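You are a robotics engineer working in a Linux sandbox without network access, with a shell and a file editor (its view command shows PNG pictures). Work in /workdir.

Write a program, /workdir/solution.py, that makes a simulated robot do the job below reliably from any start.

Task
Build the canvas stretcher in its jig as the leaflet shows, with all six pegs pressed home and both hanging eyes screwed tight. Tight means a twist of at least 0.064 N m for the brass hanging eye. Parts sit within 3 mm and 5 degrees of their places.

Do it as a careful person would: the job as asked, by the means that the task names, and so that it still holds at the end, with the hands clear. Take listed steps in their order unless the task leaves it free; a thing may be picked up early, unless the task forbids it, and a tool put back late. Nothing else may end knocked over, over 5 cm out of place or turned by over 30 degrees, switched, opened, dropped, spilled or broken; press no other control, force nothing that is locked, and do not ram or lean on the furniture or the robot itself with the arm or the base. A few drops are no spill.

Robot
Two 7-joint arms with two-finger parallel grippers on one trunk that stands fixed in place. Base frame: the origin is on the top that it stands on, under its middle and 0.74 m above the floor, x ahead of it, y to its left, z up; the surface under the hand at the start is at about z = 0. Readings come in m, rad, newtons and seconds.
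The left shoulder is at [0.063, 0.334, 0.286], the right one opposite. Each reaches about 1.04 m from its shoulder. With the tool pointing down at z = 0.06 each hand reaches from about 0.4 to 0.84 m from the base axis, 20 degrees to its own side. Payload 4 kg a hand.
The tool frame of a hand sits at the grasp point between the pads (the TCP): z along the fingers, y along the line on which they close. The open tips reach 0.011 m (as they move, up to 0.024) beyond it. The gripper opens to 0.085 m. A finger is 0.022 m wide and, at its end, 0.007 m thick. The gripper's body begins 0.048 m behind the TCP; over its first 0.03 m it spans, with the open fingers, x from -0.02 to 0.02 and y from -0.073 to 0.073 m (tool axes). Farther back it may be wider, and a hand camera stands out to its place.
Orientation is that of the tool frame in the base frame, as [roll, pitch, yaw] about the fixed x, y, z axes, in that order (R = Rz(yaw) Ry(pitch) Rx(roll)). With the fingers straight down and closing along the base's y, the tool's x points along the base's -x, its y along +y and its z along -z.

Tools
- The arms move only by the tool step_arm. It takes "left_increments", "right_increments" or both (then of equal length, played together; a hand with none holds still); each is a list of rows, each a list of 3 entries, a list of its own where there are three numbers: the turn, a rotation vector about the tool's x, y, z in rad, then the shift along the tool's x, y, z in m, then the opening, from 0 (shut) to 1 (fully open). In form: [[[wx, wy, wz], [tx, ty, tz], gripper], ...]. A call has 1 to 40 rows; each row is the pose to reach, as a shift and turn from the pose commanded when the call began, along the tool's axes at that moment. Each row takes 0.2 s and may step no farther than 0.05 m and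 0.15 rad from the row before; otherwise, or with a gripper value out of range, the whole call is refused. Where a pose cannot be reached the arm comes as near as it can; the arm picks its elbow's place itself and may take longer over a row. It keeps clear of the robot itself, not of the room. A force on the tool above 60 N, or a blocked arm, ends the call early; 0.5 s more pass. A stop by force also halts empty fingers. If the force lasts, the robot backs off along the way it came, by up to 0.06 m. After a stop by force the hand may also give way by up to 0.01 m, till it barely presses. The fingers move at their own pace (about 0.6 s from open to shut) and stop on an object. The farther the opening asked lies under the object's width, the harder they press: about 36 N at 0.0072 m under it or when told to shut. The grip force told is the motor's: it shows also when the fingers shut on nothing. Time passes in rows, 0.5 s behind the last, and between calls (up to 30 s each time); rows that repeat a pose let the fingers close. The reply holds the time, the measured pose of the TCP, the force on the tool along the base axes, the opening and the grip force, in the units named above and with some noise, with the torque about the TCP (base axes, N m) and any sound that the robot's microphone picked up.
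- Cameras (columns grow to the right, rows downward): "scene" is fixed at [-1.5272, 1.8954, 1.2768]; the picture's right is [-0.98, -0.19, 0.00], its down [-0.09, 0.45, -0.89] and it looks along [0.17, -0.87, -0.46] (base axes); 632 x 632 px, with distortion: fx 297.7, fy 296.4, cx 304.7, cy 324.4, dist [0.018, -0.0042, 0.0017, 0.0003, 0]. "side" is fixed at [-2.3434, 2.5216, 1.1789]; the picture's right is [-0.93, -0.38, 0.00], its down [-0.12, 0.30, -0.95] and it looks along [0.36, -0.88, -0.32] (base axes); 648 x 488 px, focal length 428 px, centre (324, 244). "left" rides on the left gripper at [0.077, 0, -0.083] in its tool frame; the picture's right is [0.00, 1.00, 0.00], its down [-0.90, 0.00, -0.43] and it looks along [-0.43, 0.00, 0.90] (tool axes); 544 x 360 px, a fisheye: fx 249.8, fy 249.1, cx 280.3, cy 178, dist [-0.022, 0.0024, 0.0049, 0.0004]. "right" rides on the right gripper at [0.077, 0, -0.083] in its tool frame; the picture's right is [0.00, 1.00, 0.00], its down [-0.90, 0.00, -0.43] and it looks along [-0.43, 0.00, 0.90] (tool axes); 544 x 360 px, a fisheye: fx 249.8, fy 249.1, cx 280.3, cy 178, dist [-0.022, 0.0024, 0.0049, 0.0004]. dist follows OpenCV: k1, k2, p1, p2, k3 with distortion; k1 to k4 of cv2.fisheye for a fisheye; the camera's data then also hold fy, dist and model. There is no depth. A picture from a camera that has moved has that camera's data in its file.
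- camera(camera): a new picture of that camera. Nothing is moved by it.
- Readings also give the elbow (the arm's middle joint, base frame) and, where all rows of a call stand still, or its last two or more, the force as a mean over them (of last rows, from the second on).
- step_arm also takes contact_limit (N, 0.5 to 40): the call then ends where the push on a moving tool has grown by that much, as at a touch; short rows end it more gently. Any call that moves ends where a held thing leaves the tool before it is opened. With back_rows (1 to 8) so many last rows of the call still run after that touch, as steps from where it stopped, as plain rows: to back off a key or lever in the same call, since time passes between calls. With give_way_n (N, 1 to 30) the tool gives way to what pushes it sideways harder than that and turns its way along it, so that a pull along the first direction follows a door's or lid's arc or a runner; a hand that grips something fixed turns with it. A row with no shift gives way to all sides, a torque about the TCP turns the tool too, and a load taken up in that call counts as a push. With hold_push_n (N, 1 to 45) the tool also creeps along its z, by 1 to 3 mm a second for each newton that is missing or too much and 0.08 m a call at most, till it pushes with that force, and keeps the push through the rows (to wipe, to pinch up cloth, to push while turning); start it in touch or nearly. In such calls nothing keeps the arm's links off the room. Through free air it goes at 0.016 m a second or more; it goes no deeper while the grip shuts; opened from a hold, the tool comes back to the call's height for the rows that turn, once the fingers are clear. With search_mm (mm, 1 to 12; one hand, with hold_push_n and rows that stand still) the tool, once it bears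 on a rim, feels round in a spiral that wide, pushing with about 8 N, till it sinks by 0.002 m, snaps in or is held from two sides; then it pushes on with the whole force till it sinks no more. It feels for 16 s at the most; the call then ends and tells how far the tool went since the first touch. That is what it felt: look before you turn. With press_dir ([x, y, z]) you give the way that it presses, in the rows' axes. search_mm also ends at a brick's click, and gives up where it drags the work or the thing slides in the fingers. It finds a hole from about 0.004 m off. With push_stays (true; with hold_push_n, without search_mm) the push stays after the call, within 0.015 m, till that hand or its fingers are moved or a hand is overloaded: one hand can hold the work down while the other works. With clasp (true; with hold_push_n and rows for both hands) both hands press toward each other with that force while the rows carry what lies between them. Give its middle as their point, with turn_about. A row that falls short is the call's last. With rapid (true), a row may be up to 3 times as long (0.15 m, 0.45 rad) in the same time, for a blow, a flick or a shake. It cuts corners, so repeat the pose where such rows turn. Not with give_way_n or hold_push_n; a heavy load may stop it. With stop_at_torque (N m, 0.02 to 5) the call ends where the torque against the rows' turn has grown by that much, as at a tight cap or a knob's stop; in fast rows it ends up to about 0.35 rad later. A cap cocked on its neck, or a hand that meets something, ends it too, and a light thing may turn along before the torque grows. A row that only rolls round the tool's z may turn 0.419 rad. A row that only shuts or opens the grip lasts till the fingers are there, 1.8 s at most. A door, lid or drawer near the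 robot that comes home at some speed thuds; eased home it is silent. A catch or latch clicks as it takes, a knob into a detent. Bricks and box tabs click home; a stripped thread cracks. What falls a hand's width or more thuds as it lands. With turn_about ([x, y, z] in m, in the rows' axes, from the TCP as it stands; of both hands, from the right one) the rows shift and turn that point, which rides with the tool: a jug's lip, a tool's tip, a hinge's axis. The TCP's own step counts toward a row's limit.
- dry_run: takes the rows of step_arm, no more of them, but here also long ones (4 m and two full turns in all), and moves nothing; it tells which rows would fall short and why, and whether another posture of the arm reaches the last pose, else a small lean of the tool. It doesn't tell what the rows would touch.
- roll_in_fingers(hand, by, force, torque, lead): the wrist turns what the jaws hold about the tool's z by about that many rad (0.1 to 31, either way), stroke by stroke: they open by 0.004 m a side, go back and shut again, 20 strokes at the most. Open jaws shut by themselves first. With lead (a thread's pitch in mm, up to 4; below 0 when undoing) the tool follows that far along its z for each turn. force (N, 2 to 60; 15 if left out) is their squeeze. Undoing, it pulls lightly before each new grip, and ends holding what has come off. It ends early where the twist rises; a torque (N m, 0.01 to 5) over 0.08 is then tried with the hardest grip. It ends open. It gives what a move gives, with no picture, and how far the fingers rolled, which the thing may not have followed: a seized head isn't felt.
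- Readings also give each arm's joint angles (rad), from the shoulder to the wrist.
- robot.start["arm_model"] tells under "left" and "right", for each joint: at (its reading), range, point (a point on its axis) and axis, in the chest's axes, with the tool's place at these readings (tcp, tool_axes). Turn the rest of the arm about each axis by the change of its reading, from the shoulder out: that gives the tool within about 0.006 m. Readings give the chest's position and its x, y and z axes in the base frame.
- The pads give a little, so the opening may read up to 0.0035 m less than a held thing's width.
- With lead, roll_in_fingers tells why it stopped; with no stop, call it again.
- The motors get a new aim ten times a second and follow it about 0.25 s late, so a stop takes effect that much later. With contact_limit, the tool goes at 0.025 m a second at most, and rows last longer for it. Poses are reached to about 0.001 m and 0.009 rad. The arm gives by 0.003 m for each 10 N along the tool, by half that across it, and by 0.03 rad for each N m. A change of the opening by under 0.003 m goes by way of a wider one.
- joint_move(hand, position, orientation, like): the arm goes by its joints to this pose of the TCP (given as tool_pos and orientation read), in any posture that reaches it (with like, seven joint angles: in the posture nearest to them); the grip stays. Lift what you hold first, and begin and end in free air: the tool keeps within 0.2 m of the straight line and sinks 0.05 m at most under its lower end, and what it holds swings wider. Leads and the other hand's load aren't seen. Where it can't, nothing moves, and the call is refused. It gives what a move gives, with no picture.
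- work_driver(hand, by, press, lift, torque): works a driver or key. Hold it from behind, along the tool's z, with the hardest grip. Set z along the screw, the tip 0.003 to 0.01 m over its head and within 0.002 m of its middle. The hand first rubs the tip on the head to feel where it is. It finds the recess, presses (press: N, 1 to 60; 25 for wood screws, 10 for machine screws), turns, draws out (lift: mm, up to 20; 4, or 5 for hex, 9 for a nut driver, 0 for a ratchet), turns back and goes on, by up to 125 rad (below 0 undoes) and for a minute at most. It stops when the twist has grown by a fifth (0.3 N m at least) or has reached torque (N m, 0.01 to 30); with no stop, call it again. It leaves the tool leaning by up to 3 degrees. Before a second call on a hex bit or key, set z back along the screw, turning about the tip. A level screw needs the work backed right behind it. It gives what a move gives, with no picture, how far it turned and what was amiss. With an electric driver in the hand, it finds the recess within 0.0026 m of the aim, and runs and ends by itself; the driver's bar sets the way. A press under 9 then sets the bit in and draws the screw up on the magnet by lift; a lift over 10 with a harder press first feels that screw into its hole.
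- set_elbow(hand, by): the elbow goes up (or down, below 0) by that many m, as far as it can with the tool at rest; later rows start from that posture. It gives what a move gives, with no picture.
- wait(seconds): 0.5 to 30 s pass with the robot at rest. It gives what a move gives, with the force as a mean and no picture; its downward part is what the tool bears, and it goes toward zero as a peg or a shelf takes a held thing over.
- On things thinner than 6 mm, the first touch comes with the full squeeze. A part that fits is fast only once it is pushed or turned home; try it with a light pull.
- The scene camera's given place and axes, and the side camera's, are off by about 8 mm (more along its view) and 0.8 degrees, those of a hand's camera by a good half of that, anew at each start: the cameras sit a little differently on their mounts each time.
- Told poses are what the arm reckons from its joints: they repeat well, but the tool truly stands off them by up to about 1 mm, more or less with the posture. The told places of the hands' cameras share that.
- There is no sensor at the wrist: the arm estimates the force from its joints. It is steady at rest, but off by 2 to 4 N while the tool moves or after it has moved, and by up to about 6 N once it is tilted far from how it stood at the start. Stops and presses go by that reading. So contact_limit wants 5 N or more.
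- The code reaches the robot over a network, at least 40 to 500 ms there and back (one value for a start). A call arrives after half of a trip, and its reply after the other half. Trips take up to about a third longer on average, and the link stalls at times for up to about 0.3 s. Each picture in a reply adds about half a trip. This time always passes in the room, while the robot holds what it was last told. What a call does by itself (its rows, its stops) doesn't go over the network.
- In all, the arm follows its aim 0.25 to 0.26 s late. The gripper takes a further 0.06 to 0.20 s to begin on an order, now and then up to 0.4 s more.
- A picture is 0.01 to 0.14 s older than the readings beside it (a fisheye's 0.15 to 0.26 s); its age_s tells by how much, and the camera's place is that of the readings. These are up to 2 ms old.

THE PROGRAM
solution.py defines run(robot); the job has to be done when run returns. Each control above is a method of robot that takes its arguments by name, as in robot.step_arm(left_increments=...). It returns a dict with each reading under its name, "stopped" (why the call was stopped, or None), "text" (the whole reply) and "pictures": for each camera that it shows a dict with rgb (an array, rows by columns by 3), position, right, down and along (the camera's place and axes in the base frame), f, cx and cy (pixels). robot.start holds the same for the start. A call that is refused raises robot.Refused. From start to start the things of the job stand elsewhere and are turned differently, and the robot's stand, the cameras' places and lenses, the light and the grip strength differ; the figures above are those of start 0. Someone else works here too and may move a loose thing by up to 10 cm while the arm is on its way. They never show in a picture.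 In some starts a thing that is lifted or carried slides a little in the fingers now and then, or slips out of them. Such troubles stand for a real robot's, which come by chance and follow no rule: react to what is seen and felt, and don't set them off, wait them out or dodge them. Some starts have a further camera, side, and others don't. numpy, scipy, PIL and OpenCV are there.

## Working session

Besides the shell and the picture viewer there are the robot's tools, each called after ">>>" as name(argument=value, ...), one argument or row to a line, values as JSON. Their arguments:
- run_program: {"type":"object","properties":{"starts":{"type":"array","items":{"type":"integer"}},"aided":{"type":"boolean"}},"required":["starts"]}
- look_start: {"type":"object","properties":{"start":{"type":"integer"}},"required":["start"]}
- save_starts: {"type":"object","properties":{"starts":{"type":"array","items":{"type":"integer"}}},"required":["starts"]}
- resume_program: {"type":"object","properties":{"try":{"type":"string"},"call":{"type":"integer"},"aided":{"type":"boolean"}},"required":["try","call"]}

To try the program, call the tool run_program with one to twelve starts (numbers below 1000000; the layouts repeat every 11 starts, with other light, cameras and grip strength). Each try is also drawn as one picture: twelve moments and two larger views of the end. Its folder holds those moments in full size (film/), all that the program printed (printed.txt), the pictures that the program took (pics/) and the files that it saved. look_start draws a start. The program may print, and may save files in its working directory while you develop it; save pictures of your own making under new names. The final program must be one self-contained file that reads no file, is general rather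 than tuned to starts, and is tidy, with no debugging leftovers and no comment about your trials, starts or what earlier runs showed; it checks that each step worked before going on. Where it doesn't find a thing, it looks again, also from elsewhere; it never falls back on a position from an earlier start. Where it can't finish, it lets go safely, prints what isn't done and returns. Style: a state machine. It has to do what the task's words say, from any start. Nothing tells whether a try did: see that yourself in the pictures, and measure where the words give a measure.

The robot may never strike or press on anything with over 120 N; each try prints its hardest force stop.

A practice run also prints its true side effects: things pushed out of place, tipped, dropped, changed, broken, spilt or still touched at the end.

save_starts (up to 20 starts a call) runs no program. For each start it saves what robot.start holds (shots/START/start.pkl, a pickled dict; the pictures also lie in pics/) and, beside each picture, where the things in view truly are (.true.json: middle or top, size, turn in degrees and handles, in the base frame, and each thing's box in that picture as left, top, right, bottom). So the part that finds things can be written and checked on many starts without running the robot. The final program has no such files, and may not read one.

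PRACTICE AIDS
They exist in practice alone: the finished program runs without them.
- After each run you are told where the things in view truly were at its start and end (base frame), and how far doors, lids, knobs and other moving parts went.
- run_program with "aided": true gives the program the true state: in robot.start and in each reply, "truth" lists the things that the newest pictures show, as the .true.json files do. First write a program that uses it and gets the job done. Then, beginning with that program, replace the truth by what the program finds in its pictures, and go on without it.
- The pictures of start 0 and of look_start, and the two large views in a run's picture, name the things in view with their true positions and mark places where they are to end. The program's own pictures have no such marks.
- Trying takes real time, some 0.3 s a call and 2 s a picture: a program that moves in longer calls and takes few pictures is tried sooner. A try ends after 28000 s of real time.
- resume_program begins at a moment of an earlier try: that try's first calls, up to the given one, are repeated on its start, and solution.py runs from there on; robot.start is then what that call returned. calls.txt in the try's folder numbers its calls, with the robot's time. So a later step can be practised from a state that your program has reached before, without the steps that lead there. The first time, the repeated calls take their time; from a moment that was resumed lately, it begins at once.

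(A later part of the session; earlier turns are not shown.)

View /workdir/runs/020_start25/film.png

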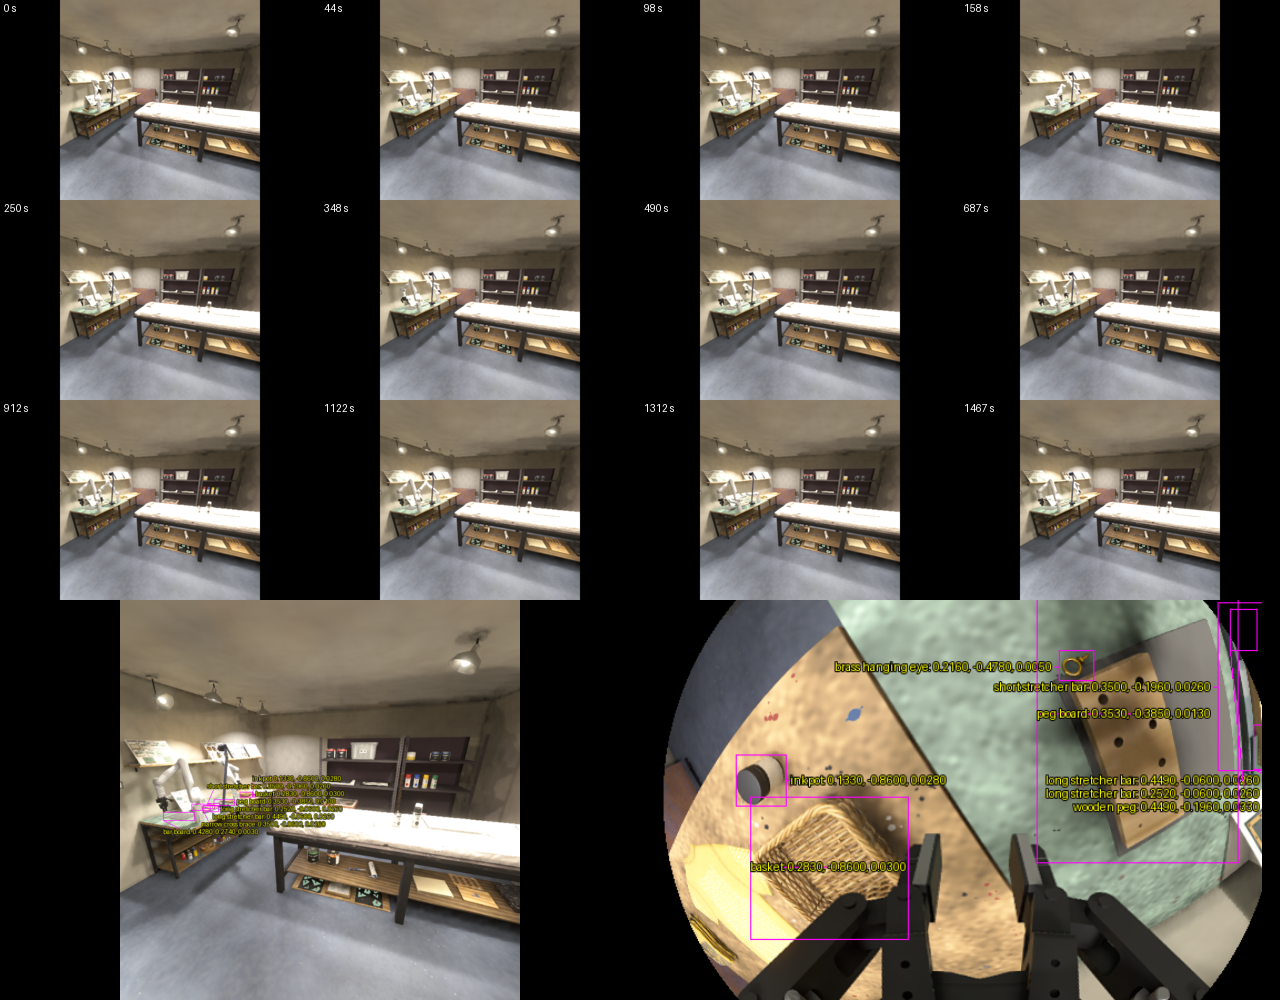

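```bash
cd /workdir; for r in 016_start22 018_start14 018_start17 018_start19 018_start21 020_start25 020_start28 020_start30 020_start31; do echo $r; awk '/^== lay_bar/{p=1;printf "  seat %s:",$NF} /^== (check_bar|recover)/{if(p)print "";p=0} p&&/contact_limit/{l=$0; sub(/.* F /,"F",l); sub(/gap.*/,"",l); last=l} p&&/touch_down/{printf " td %s %s",$3,last} p&&/search_mm/{printf " SEARCH"}' runs/$r/out.txt; done 2>&1 | cut -c1-200
```

```text
016_start22
  seat 0: td 3.2 F[1.0, -0.1, -1.0] M [0.33, 0.26, 0.18]  SEARCH
  seat 1: td 7.7 F[1.5, 0.0, -2.0] M [0.03, 0.04, 0.09]  SEARCH
  seat 2: td -1.0 F[-1.9, -0.1, 3.8] M [-0.09, -0.23, 0.08] 
  seat 3: td -0.8 F[-1.7, 1.2, 0.7] M [0.02, -0.34, 0.1] 
  seat 4: td -0.8 F[0.0, 0.2, 1.0] M [0.11, 0.01, 0.28] 
018_start14
  seat 0: td 5.1 F[-2.6, 0.0, 1.6] M [0.22, -0.26, -0.14]  SEARCH
  seat 1: td 6.0 F[1.2, -1.1, 0.8] M [0.28, -0.18, 0.07]  SEARCH
  seat 2: td 1.5 F[1.2, -0.7, 1.9] M [-0.02, 0.15, 0.06] 
  seat 3: td 0.9 F[1.2, 1.0, 3.1] M [0.15, 0.12, 0.04] 
  seat 4: td -0.2 F[-1.3, 1.0, 1.2] M [-0.02, -0.16, 0.1] 
018_start17
  seat 0: td 4.8 F[-0.7, -0.3, 1.0] M [0.02, 0.04, 0.18]  SEARCH
  seat 1: td 4.9 F[-1.0, 0.4, 1.6] M [-0.03, 0.07, 0.09]  SEARCH
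  seat 2: td 0.1 F[-0.7, -2.5, -1.6] M [0.46, -0.26, 0.0] 
  seat 3: td -0.1 F[-0.2, -0.8, 0.4] M [0.06, 0.01, -0.09] 
  seat 4: td 7.3 F[-0.4, 0.1, -0.6] M [0.15, 0.0, 0.11]  SEARCH
018_start19
  seat 0: td 0.5 F[0.2, -2.1, 0.8] M [0.27, 0.14, -0.23] 
  seat 1: td 0.6 F[0.9, 0.6, -0.5] M [-0.17, 0.28, -0.32] 
  seat 2: td -0.2 F[-0.2, 1.2, 0.3] M [-0.13, -0.01, -0.01] 
  seat 3: td -0.0 F[-0.4, 1.4, 0.2] M [-0.24, -0.03, 0.15] 
  seat 4: td -0.1 F[0.3, 0.0, 0.8] M [-0.01, 0.16, -0.07] 
018_start21
  seat 0: td 0.2 F[1.0, -1.5, -1.7] M [0.18, 0.15, 0.08] 
  seat 1: td 5.7 F[0.5, -0.5, 0.8] M [-0.28, 0.12, 0.25]  SEARCH
  seat 2: td -0.1 F[1.4, -0.2, 0.7] M [0.0, 0.24, 0.02] 
  seat 3: td 0.3 F[0.7, 0.3, 1.2] M [0.08, 0.22, -0.05] 
  seat 4: td -0.2 F[-1.4, -1.0, 1.1] M [0.09, -0.39, 0.16] 
020_start25
  seat 0: td 0.1 F[-0.3, 1.8, 0.0] M [-0.09, -0.06, -0.11] 
  seat 1: td 5.0 F[-1.3, 0.9, 0.4] M [-0.15, -0.18, -0.16]  SEARCH
  seat 1: td 0.8 F[0.8, 0.2, 0.9] M [-0.05, 0.0, 0.14] 
  seat 2: td 0.2 F[0.0, -0.6, 1.5] M [0.08, 0.01, 0.09] 
  seat 3: td 0.6 F[-0.4, -0.5, 1.5] M [0.08, 0.0, 0.21] 
  seat 4: td -0.6 F[-0.6, 1.3, 2.0] M [0.13, 0.08, -0.07] 
020_start28
  seat 0: td 8.1 F[-0.3, -0.1, 1.2] M [-0.14, -0.18, -0.05]  SEARCH
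  seat 1: td 7.8 F[0.4, 0.4, 0.8] M [-0.06, -0.06, 0.05]  SEARCH
  seat 2: td -0.0 F[-3.0, 1.8, 3.8] M [-0.45, -0.26, 0.18] 
  seat 3: td 0.2 F[-0.6, 1.6, 2.0] M [-0.3, 0.04, 0.1] 
  seat 4: td 0.7 F[-0.4, 0.0, 1.7] M [-0.09, -0.31, 0.06] 
020_start30
  seat 0: td 0.4 F[0.7, 0.3, 2.4] M [0.32, 0.19, 0.03] 
  seat 1: td 5.1 F[0.6, 0.5, 0.3] M [-0.09, 0.1, 0.02]  SEARCH
  seat 2: td 0.6 F[0.5, 0.4, 1.4] M [0.17, 0.3, 0.2] 
  seat 3: td 0.4 F[0.9, 1.5, 0.5] M [-0.05, 0.51, 0.13] 
  seat 4: td 0.4 F[-0.1, 1.4, -0.1] M [-0.12, -0.02, 0.18] 
020_start31
  seat 0: td 1.4 F[0.5, 0.5, 0.7] M [-0.18, 0.3, -0.15] 
  seat 1: td 8.6 F[0.2, 0.5, -2.2] M [0.01, 0.14, -0.02]  SEARCH
  seat 2: td 0.2 F[0.3, -0.6, 1.0] M [0.2, 0.08, 0.1] 
  seat 3: td 0.1 F[0.9, -0.1, 1.0] M [0.11, 0.33, -0.07] 
  seat 4: td 0.4 F[-0.8, 1.4, 3.9] M [0.05, -0.04, -0.1] 
```

```bash
cd /workdir; dev/show 020_start28 | awk '/^== lay_bar/{n++} n==1||n==2' | grep -v joint_move | cut -c1-190 | head -70
```

```text
== lay_bar t 115.3 call 53 left seat 0
    regard
  #56 camera l pic 14
    fit long bar q0.52 [254.6 -60.9 112. ] yaw-90.0 tilt0.4 | err [-0.4 -0.9  1. ] true yaw -90 tilt 0 moved [-0.1 -0.1  0.3]
    follow
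    fit jig q0.85 [353.6 -61.1   9.6] yaw-0.0 tilt0.0 | err [ 0.6 -1.1 -3.4] true yaw -90 tilt 0 moved [ 0.4 -0.4  0.5]
  #57 step_arm l  t 121.5 [0.2554, -0.0878, 0.0572] F [-0.7, -0.8, 0.4] gap 0.032 41.0
  #58 step_arm l  t 122.7 [0.2552, -0.0879, 0.0572] F [0.1, -0.5, -0.1] gap 0.032 41.0
  #59 step_arm l  t 123.9 [0.2551, -0.0879, 0.0571] F [0.3, -1.1, 0.0] gap 0.032 41.1
  #60 step_arm l  t 125.1 [0.2551, -0.0879, 0.057] F [0.4, -0.8, -0.1] gap 0.032 40.7
  #61 step_arm l CL t 127.2 [0.2551, -0.0883, 0.0513] F [-0.3, -0.1, 1.2] gap 0.032 40.7
     >> stopped in row 6 (left hand): the force on the tool changed by as much as was asked; the commanded pose now lies on the row's line, as far along as the tool got
    touch_down ends 8.1 above, off [-0.1 -0.5]
  #62 step_arm l {'hold_push_n': 10, 'search_mm': 3} t 145.0 [0.2513, -0.0852, 0.0429] F [0.3, 2.1, 10.4] gap 0.032 41.3
     >> the left tool went since the first touch: [-0.0036, 0.0026, -0.0011]
  #63 step_arm l  t 147.1 [0.2513, -0.085, 0.0429] F [0.7, 1.0, 1.2] gap 0.0432 0.1
  #64 step_arm l  t 148.5 [0.2503, -0.0849, 0.0897] F [-0.4, 0.1, -0.1] gap 0.0432 0.1
== check_bar t 148.5 call 64 left seat 0
  #67 camera l pic 15
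    follow
    fit jig q0.89 [349.2 -57.3  11. ] yaw0.4 tilt0.0 | err [ 0.2 -0.3 -2. ] true yaw -90 tilt 0 moved [-4.4  3.8  2.5]
    bar_in
    fit long bar q1.00 [251.8 -58.1  27.2] yaw90.6 tilt0.8 | err [ 0.8 -0.1  1.2] true yaw -89 tilt 0 moved [ 1.2 -0.1  1.2]
== plan t 155.1 call 67 left seat 12
    grasp cost 1.8 lean 1 gap 52 width 32 pad 27.0,-5.0 seat 1
== pick t 155.1 call 67 left seat 1
  #68 step_arm l  t 157.0 [0.3017, -0.061, 0.1746] F [-1.1, 0.9, 0.2] gap 0.052 0.2
  #71 camera l pic 16
    seen_again
    fit long bar q0.96 [328.  402.7  12.3] yaw-23.1 tilt1.1 | err [ 0.  -0.3  0.3] true yaw -23 tilt 3 moved [-0.1  0.   0.5]
  #72 step_arm l  t 163.3 [0.3524, 0.3929, 0.0613] F [-0.2, 1.4, 1.3] gap 0.052 0.0
  #73 step_arm l CL t 166.6 [0.3521, 0.3926, 0.0368] F [-0.3, 0.8, 0.8] gap 0.052 0.0
    touch_down ends 0.1 above, off [-0.5  0.2]
  #74 step_arm l  t 167.8 [0.3524, 0.3924, 0.037] F [-0.6, 0.9, 0.5] gap 0.052 0.1
  #75 step_arm l CL t 169.2 [0.3524, 0.3923, 0.0307] F [-0.9, 0.0, -0.1] gap 0.052 0.1
    touch_down ends -1.0 above, off [-0.2 -0.1]
  #76 step_arm l  t 171.1 [0.3525, 0.3923, 0.0308] F [-0.7, -0.7, 0.0] gap 0.0324 40.1
  #77 step_arm l  t 172.5 [0.3523, 0.3925, 0.0812] F [-0.8, 1.7, -1.3] gap 0.0324 40.5
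== lay_bar t 172.5 call 77 left seat 1
    regard
  #80 camera l pic 17
    fit long bar q0.65 [447.6 -56.4 112.1] yaw-89.4 tilt0.2 | err [0.6 0.6 1.1] true yaw -89 tilt 3 moved [0.  0.4 0.6]
    follow
    fit jig q1.00 [348.2 -57.4  10.2] yaw0.3 tilt0.0 | err [-0.8 -0.4 -2.8] true yaw -90 tilt 0 moved [-1.  -0.   1.7]
  #81 step_arm l  t 179.8 [0.4467, -0.0839, 0.0568] F [0.1, -0.2, 0.7] gap 0.0324 40.4
  #82 step_arm l  t 181.0 [0.4464, -0.0841, 0.0576] F [-0.8, 0.4, 0.7] gap 0.0324 40.3
  #83 step_arm l  t 182.3 [0.4476, -0.0841, 0.0573] F [-1.2, 0.5, 0.7] gap 0.0324 40.8
  #84 step_arm l  t 183.5 [0.4465, -0.0842, 0.0578] F [0.0, -0.6, 0.3] gap 0.0324 40.6
  #85 step_arm l CL t 185.6 [0.4467, -0.084, 0.051] F [0.4, 0.4, 0.8] gap 0.0324 40.3
     >> stopped in row 6 (left hand): the force on the tool changed by as much as was asked; the commanded pose now lies on the row's line, as far along as the tool got
    touch_down ends 7.8 above, off [-0.1  0.2]
  #86 step_arm l {'hold_push_n': 10, 'search_mm': 3} t 197.4 [0.4457, -0.0792, 0.0435] F [0.8, 1.4, -0.6] gap 0.032 40.1
     >> the left tool went since the first touch: [-0.002, 0.0048, -0.0011]
     >> stopped in row 3 (left hand): it sank and bears again, or is held from two sides; the commanded pose is now the measured one
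  #87 step_arm l  t 198.6 [0.4447, -0.0797, 0.0435] F [-1.1, -0.1, 1.5] gap 0.0432 0.0
  #88 step_arm l  t 199.9 [0.4453, -0.0802, 0.0938] F [-1.8, 1.5, 0.3] gap 0.0432 0.0
== check_bar t 199.9 call 88 left seat 1
  #91 camera l pic 18
    follow
    fit jig q0.61 [348.5 -53.5  10.2] yaw1.0 tilt0.0 | err [ 1.5  1.5 -2.8] true yaw -88 tilt 0 moved [0.3 3.9 1.7]
    bar_in
    fit long bar q1.00 [445.4 -52.   26.6] yaw91.6 tilt0.4 | err [0.4 0.  0.6] true yaw -88 tilt 0 moved [-1.6 -0.1  0.6]
== plan t 206.1 call 91 left seat 12
    grasp cost 1.9 lean 0 gap 52 width 32 pad 27.0,-5.0 seat 2
== pick t 212.2 call 93 right seat 2
  #94 step_arm r  t 213.8 [0.2496, -0.6197, 0.1998] F [0.0, 1.7, 1.1] gap 0.052 0.2
  #97 camera r pic 19
    seen_again
    fit short bar q1.00 [ 352.5 -287.9   15.2] yaw-0.2 tilt0.2 | err [-0.5  0.1  0.2] true yaw 0 tilt 0 moved [-0.2  0.5  0. ]
  #98 step_arm r  t 219.8 [0.3796, -0.2885, 0.0637] F [-0.1, 0.3, 2.7] gap 0.052 0.1
```

```bash
cd /workdir; for r in 016_start22 018_start14 018_start17 018_start19 018_start21 020_start25 020_start28 020_start30 020_start31; do echo $r; awk '/^== lay_bar/{n++;p=(n<=2)} /^== (check_bar|recover)/{p=0} p&&/fit |touch_down/{sub(/ *fit /,"");gsub(/  +/," ");print "   " $0}' runs/$r/out.txt | sed -e 's/true yaw/ty/' -e 's/\[[ 0-9.-]*\] yaw/yaw/'; done 2>&1 | cut -c1-130
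```

```text
016_start22
   long bar q0.58 yaw90.2 tilt0.9 | err [-0.6 -0.5 0.7] ty 90 tilt 1 moved [-0.3 0.3 0.2]
   jig q0.84 yaw-0.1 tilt0.0 | err [ 1.1 -0.4 -4.1] ty -90 tilt 0 moved [1.2 0.4 0. ]
    touch_down ends 3.2 above, off [-1.2 -0.1]
   long bar q0.87 yaw-89.7 tilt1.6 | err [ 0.4 -0.7 1.8] ty 91 tilt 2 moved [ 0.1 1.1 -0.8]
   jig q0.83 yaw0.1 tilt0.0 | err [-2.5 -1.2 -3.9] ty -90 tilt 0 moved [-1.5 -0.3 0. ]
    touch_down ends 7.7 above, off [0.9 0. ]
018_start14
   long bar q0.73 yaw-89.9 tilt0.3 | err [ 0.4 -0.1 0.2] ty -90 tilt 1 moved [ 0.2 -0.5 0. ]
   jig q0.89 yaw-0.1 tilt0.0 | err [ 0.7 -0.3 -3. ] ty -90 tilt 0 moved [0.3 0.1 0.6]
    touch_down ends 5.1 above, off [-0.4 0.3]
   long bar q0.88 yaw-89.7 tilt3.1 | err [-0.6 -0.4 1. ] ty -90 tilt 3 moved [ 0.2 0.1 -1.5]
   jig q0.83 yaw-0.0 tilt0.0 | err [-2. -0.9 -2.9] ty -90 tilt 0 moved [-1.7 -0.6 1.6]
    touch_down ends 6.0 above, off [ 1. -0.5]
018_start17
   long bar q0.49 yaw-89.9 tilt0.7 | err [-1.1 -0.3 0.3] ty -90 tilt 0 moved [-0.3 -0.2 0. ]
   jig q0.91 yaw-0.0 tilt0.0 | err [ 0.1 -1.1 -3.6] ty -90 tilt 0 moved [ 0.2 -0.8 0.5]
    touch_down ends 4.8 above, off [-0.2 0.3]
   long bar q0.74 yaw-90.1 tilt0.9 | err [-0.8 -0.3 -0.2] ty -90 tilt 1 moved [-0.3 -0. 0.3]
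   jig q0.86 yaw-0.2 tilt0.0 | err [-0.8 -0.8 -4. ] ty -90 tilt 0 moved [-0. -0.5 0.5]
    touch_down ends 4.9 above, off [ 0.7 -0. ]
018_start19
   long bar q0.77 yaw-90.1 tilt0.2 | err [-0.8 1. 0.2] ty -90 tilt 0 moved [-0.4 0.2 0.1]
   jig q0.83 yaw0.1 tilt0.0 | err [ 0.1 0.2 -3.5] ty -90 tilt 0 moved [0.2 0.2 0.7]
    touch_down ends 0.5 above, off [-0.4 -0.2]
   long bar q0.86 yaw-90.0 tilt0.1 | err [-0.5 0.1 0.3] ty -90 tilt 1 moved [-0.4 0.3 0.1]
    touch_down ends 0.6 above, off [ 0.1 -0.3]
018_start21
   long bar q0.67 yaw-90.1 tilt0.4 | err [-0.8 -0. 0. ] ty -90 tilt 0 moved [-0.1 -0.2 -0. ]
   jig q0.84 yaw0.0 tilt0.0 | err [-0.2 -0.2 -2.3] ty -90 tilt 0 moved [-0.1 0. 1.9]
    touch_down ends 0.2 above, off [0.1 0.2]
   long bar q0.72 yaw-89.8 tilt0.3 | err [ 0.5 -0.1 -0.1] ty -90 tilt 2 moved [0.3 0.3 0.9]
   jig q1.00 yaw-0.1 tilt0.0 | err [-1.5 -0.5 -2.9] ty -90 tilt 0 moved [-0.9 0. 1.6]
    touch_down ends 5.7 above, off [1.4 0. ]
020_start25
   long bar q0.71 yaw-90.0 tilt0.0 | err [-0.2 -0.2 0.3] ty -90 tilt 1 moved [ 0.1 0.1 -0. ]
   jig q0.79 yaw-0.1 tilt0.0 | err [ 0.9 -0.5 -3.5] ty -90 tilt 0 moved [ 0.7 -0.3 0.9]
    touch_down ends 0.1 above, off [-0.3 -0.5]
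   long bar q0.56 yaw-90.2 tilt1.0 | err [0.5 0.5 0.4] ty -90 tilt 3 moved [0.3 0.5 0.7]
   jig q0.95 yaw-0.2 tilt0.0 | err [-0.8 -1.2 -3. ] ty -90 tilt 0 moved [-0.6 -0.3 1.5]
    touch_down ends 5.0 above, off [ 0.6 -0.3]
020_start28
   long bar q0.52 yaw-90.0 tilt0.4 | err [-0.4 -0.9 1. ] ty -90 tilt 0 moved [-0.1 -0.1 0.3]
   jig q0.85 yaw-0.0 tilt0.0 | err [ 0.6 -1.1 -3.4] ty -90 tilt 0 moved [ 0.4 -0.4 0.5]
    touch_down ends 8.1 above, off [-0.1 -0.5]
   long bar q0.65 yaw-89.4 tilt0.2 | err [0.6 0.6 1.1] ty -89 tilt 3 moved [0. 0.4 0.6]
   jig q1.00 yaw0.3 tilt0.0 | err [-0.8 -0.4 -2.8] ty -90 tilt 0 moved [-1. -0. 1.7]
    touch_down ends 7.8 above, off [-0.1 0.2]
020_start30
   long bar q0.72 yaw-89.7 tilt0.3 | err [-1.1 0.3 0.8] ty -90 tilt 1 moved [-0.6 -0. 0.2]
   jig q0.80 yaw0.0 tilt0.0 | err [ 0.2 0.2 -3.2] ty -90 tilt 0 moved [ 0. -0. 0.8]
    touch_down ends 0.4 above, off [-0.6 -0.1]
   long bar q0.80 yaw-90.1 tilt0.1 | err [-0.8 -0.1 0.2] ty -90 tilt 0 moved [-0.6 -0.2 0.2]
    touch_down ends 5.1 above, off [ 0.4 -0.4]
020_start31
   long bar q0.56 yaw-90.2 tilt0.5 | err [0.6 0.2 1.1] ty -90 tilt 1 moved [ 0.3 -0.1 0.1]
   jig q0.88 yaw0.0 tilt0.1 | err [ 1. -0.5 -2.9] ty -90 tilt 0 moved [ 0.7 -0.1 0.9]
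    touch_down ends 1.4 above, off [-0.2 0.4]
   long bar q0.86 yaw-90.4 tilt0.3 | err [ 0.2 -0.2 0.8] ty -90 tilt 2 moved [-0.2 0.3 -0.2]
    touch_down ends 8.6 above, off [0. 0.1]
```

```bash
cd /workdir; grep -h ">>" runs/02*/out.txt runs/018*/out.txt runs/016*/out.txt | sed -e 's/[-0-9.]\+/N/g' | sort | uniq -c | sort -rn | cut -c1-260; grep -h -B1 "out of reach" runs/020_start2[58]/out.txt runs/020_start3*/out.txt | cut -c1-220 | head -20
```

```text
    189      >> stopped in row N (right hand): the force on the tool changed by as much as was asked; the commanded pose now lies on the row's line, as far along as the tool got
     72      >> strokes: N
     72      >> fingers rolled: N
     71      >> right hand out of reach, approached as far as the arm can: row N (row N: joint N at its end (N is at the shoulder); short by N m and N rad)
     43      >> heard: snap
     27      >> stopped in row N (left hand): the force on the tool changed by as much as was asked; the commanded pose now lies on the row's line, as far along as the tool got
     13      >> the left tool went since the first touch: [N, N, N]
     11      >> stopped: the twist at the wrist rose to the torque asked for
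     10      >> stopped in row N (left hand): it sank and bears again, or is held from two sides; the commanded pose is now the measured one
      3      >> stopped (right hand): the held thing left the tool; the commanded pose is now the measured one
      1      >> stopped in row N (right hand): the held thing left the tool; the commanded pose is now the measured one
  #639 step_arm r  t 1288.0 [0.3369, 0.0971, 0.0785] F [-0.6, -2.7, -0.3] M [0.47, 0.02, 0.15] gap 0.0217 21.9
     >> right hand out of reach, approached as far as the arm can: row 2 (row 2: joint 6 at its end (1 is at the shoulder); short by 0.009 m and 0.122 rad)
  #640 step_arm r {'contact_limit': 6} t 1289.8 [0.3343, 0.0973, 0.0726] F [0.3, -3.0, -0.2] M [0.5, 0.09, 0.05] gap 0.0217 21.7
     >> right hand out of reach, approached as far as the arm can: row 5 (row 5: joint 6 at its end (1 is at the shoulder); short by 0.004 m and 0.035 rad)
--
  #642 step_arm r  t 1292.7 [0.3349, 0.097, 0.0766] F [0.8, -3.0, -1.2] M [0.2, -0.01, 0.15] gap 0.0217 21.9
     >> right hand out of reach, approached as far as the arm can: row 1 (row 1: joint 6 at its end (1 is at the shoulder); short by 0.009 m and 0.105 rad)
  #643 step_arm r  t 1293.8 [0.3347, 0.0965, 0.0769] F [0.6, -3.2, -0.9] M [0.18, 0.03, 0.21] gap 0.0217 21.9
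     >> right hand out of reach, approached as far as the arm can: row 1 (row 1: joint 6 at its end (1 is at the shoulder); short by 0.006 m and 0.07 rad)
  #644 step_arm r  t 1294.8 [0.3347, 0.0966, 0.077] F [0.5, -3.3, -0.9] M [0.21, -0.02, 0.22] gap 0.0217 21.5
     >> right hand out of reach, approached as far as the arm can: row 1 (row 1: joint 6 at its end (1 is at the shoulder); short by 0.006 m and 0.07 rad)
  #645 step_arm r {'contact_limit': 6} t 1297.0 [0.3356, 0.0984, 0.075] F [0.5, -1.7, 0.9] M [0.62, -0.07, 0.01] gap 0.0217 21.4
     >> right hand out of reach, approached as far as the arm can: row 3 (row 3: joint 6 at its end (1 is at the shoulder); short by 0.003 m and 0.035 rad)
--
  #647 step_arm r  t 1299.0 [0.3367, 0.0967, 0.0777] F [-0.1, -2.4, 0.7] M [0.45, 0.01, -0.01] gap 0.0217 21.5
     >> right hand out of reach, approached as far as the arm can: row 1 (row 1: joint 6 at its end (1 is at the shoulder); short by 0.008 m and 0.105 rad)
  #648 step_arm r  t 1300.0 [0.3366, 0.0969, 0.0779] F [0.2, -2.7, 1.0] M [0.6, -0.01, 0.0] gap 0.0217 21.9
     >> right hand out of reach, approached as far as the arm can: row 1 (row 1: joint 6 at its end (1 is at the shoulder); short by 0.005 m and 0.07 rad)
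  #649 step_arm r  t 1300.9 [0.3366, 0.0969, 0.0779] F [0.4, -2.7, 1.2] M [0.58, 0.0, -0.05] gap 0.0217 22.0
     >> right hand out of reach, approached as far as the arm can: row 1 (row 1: joint 6 at its end (1 is at the shoulder); short by 0.005 m and 0.07 rad)
```

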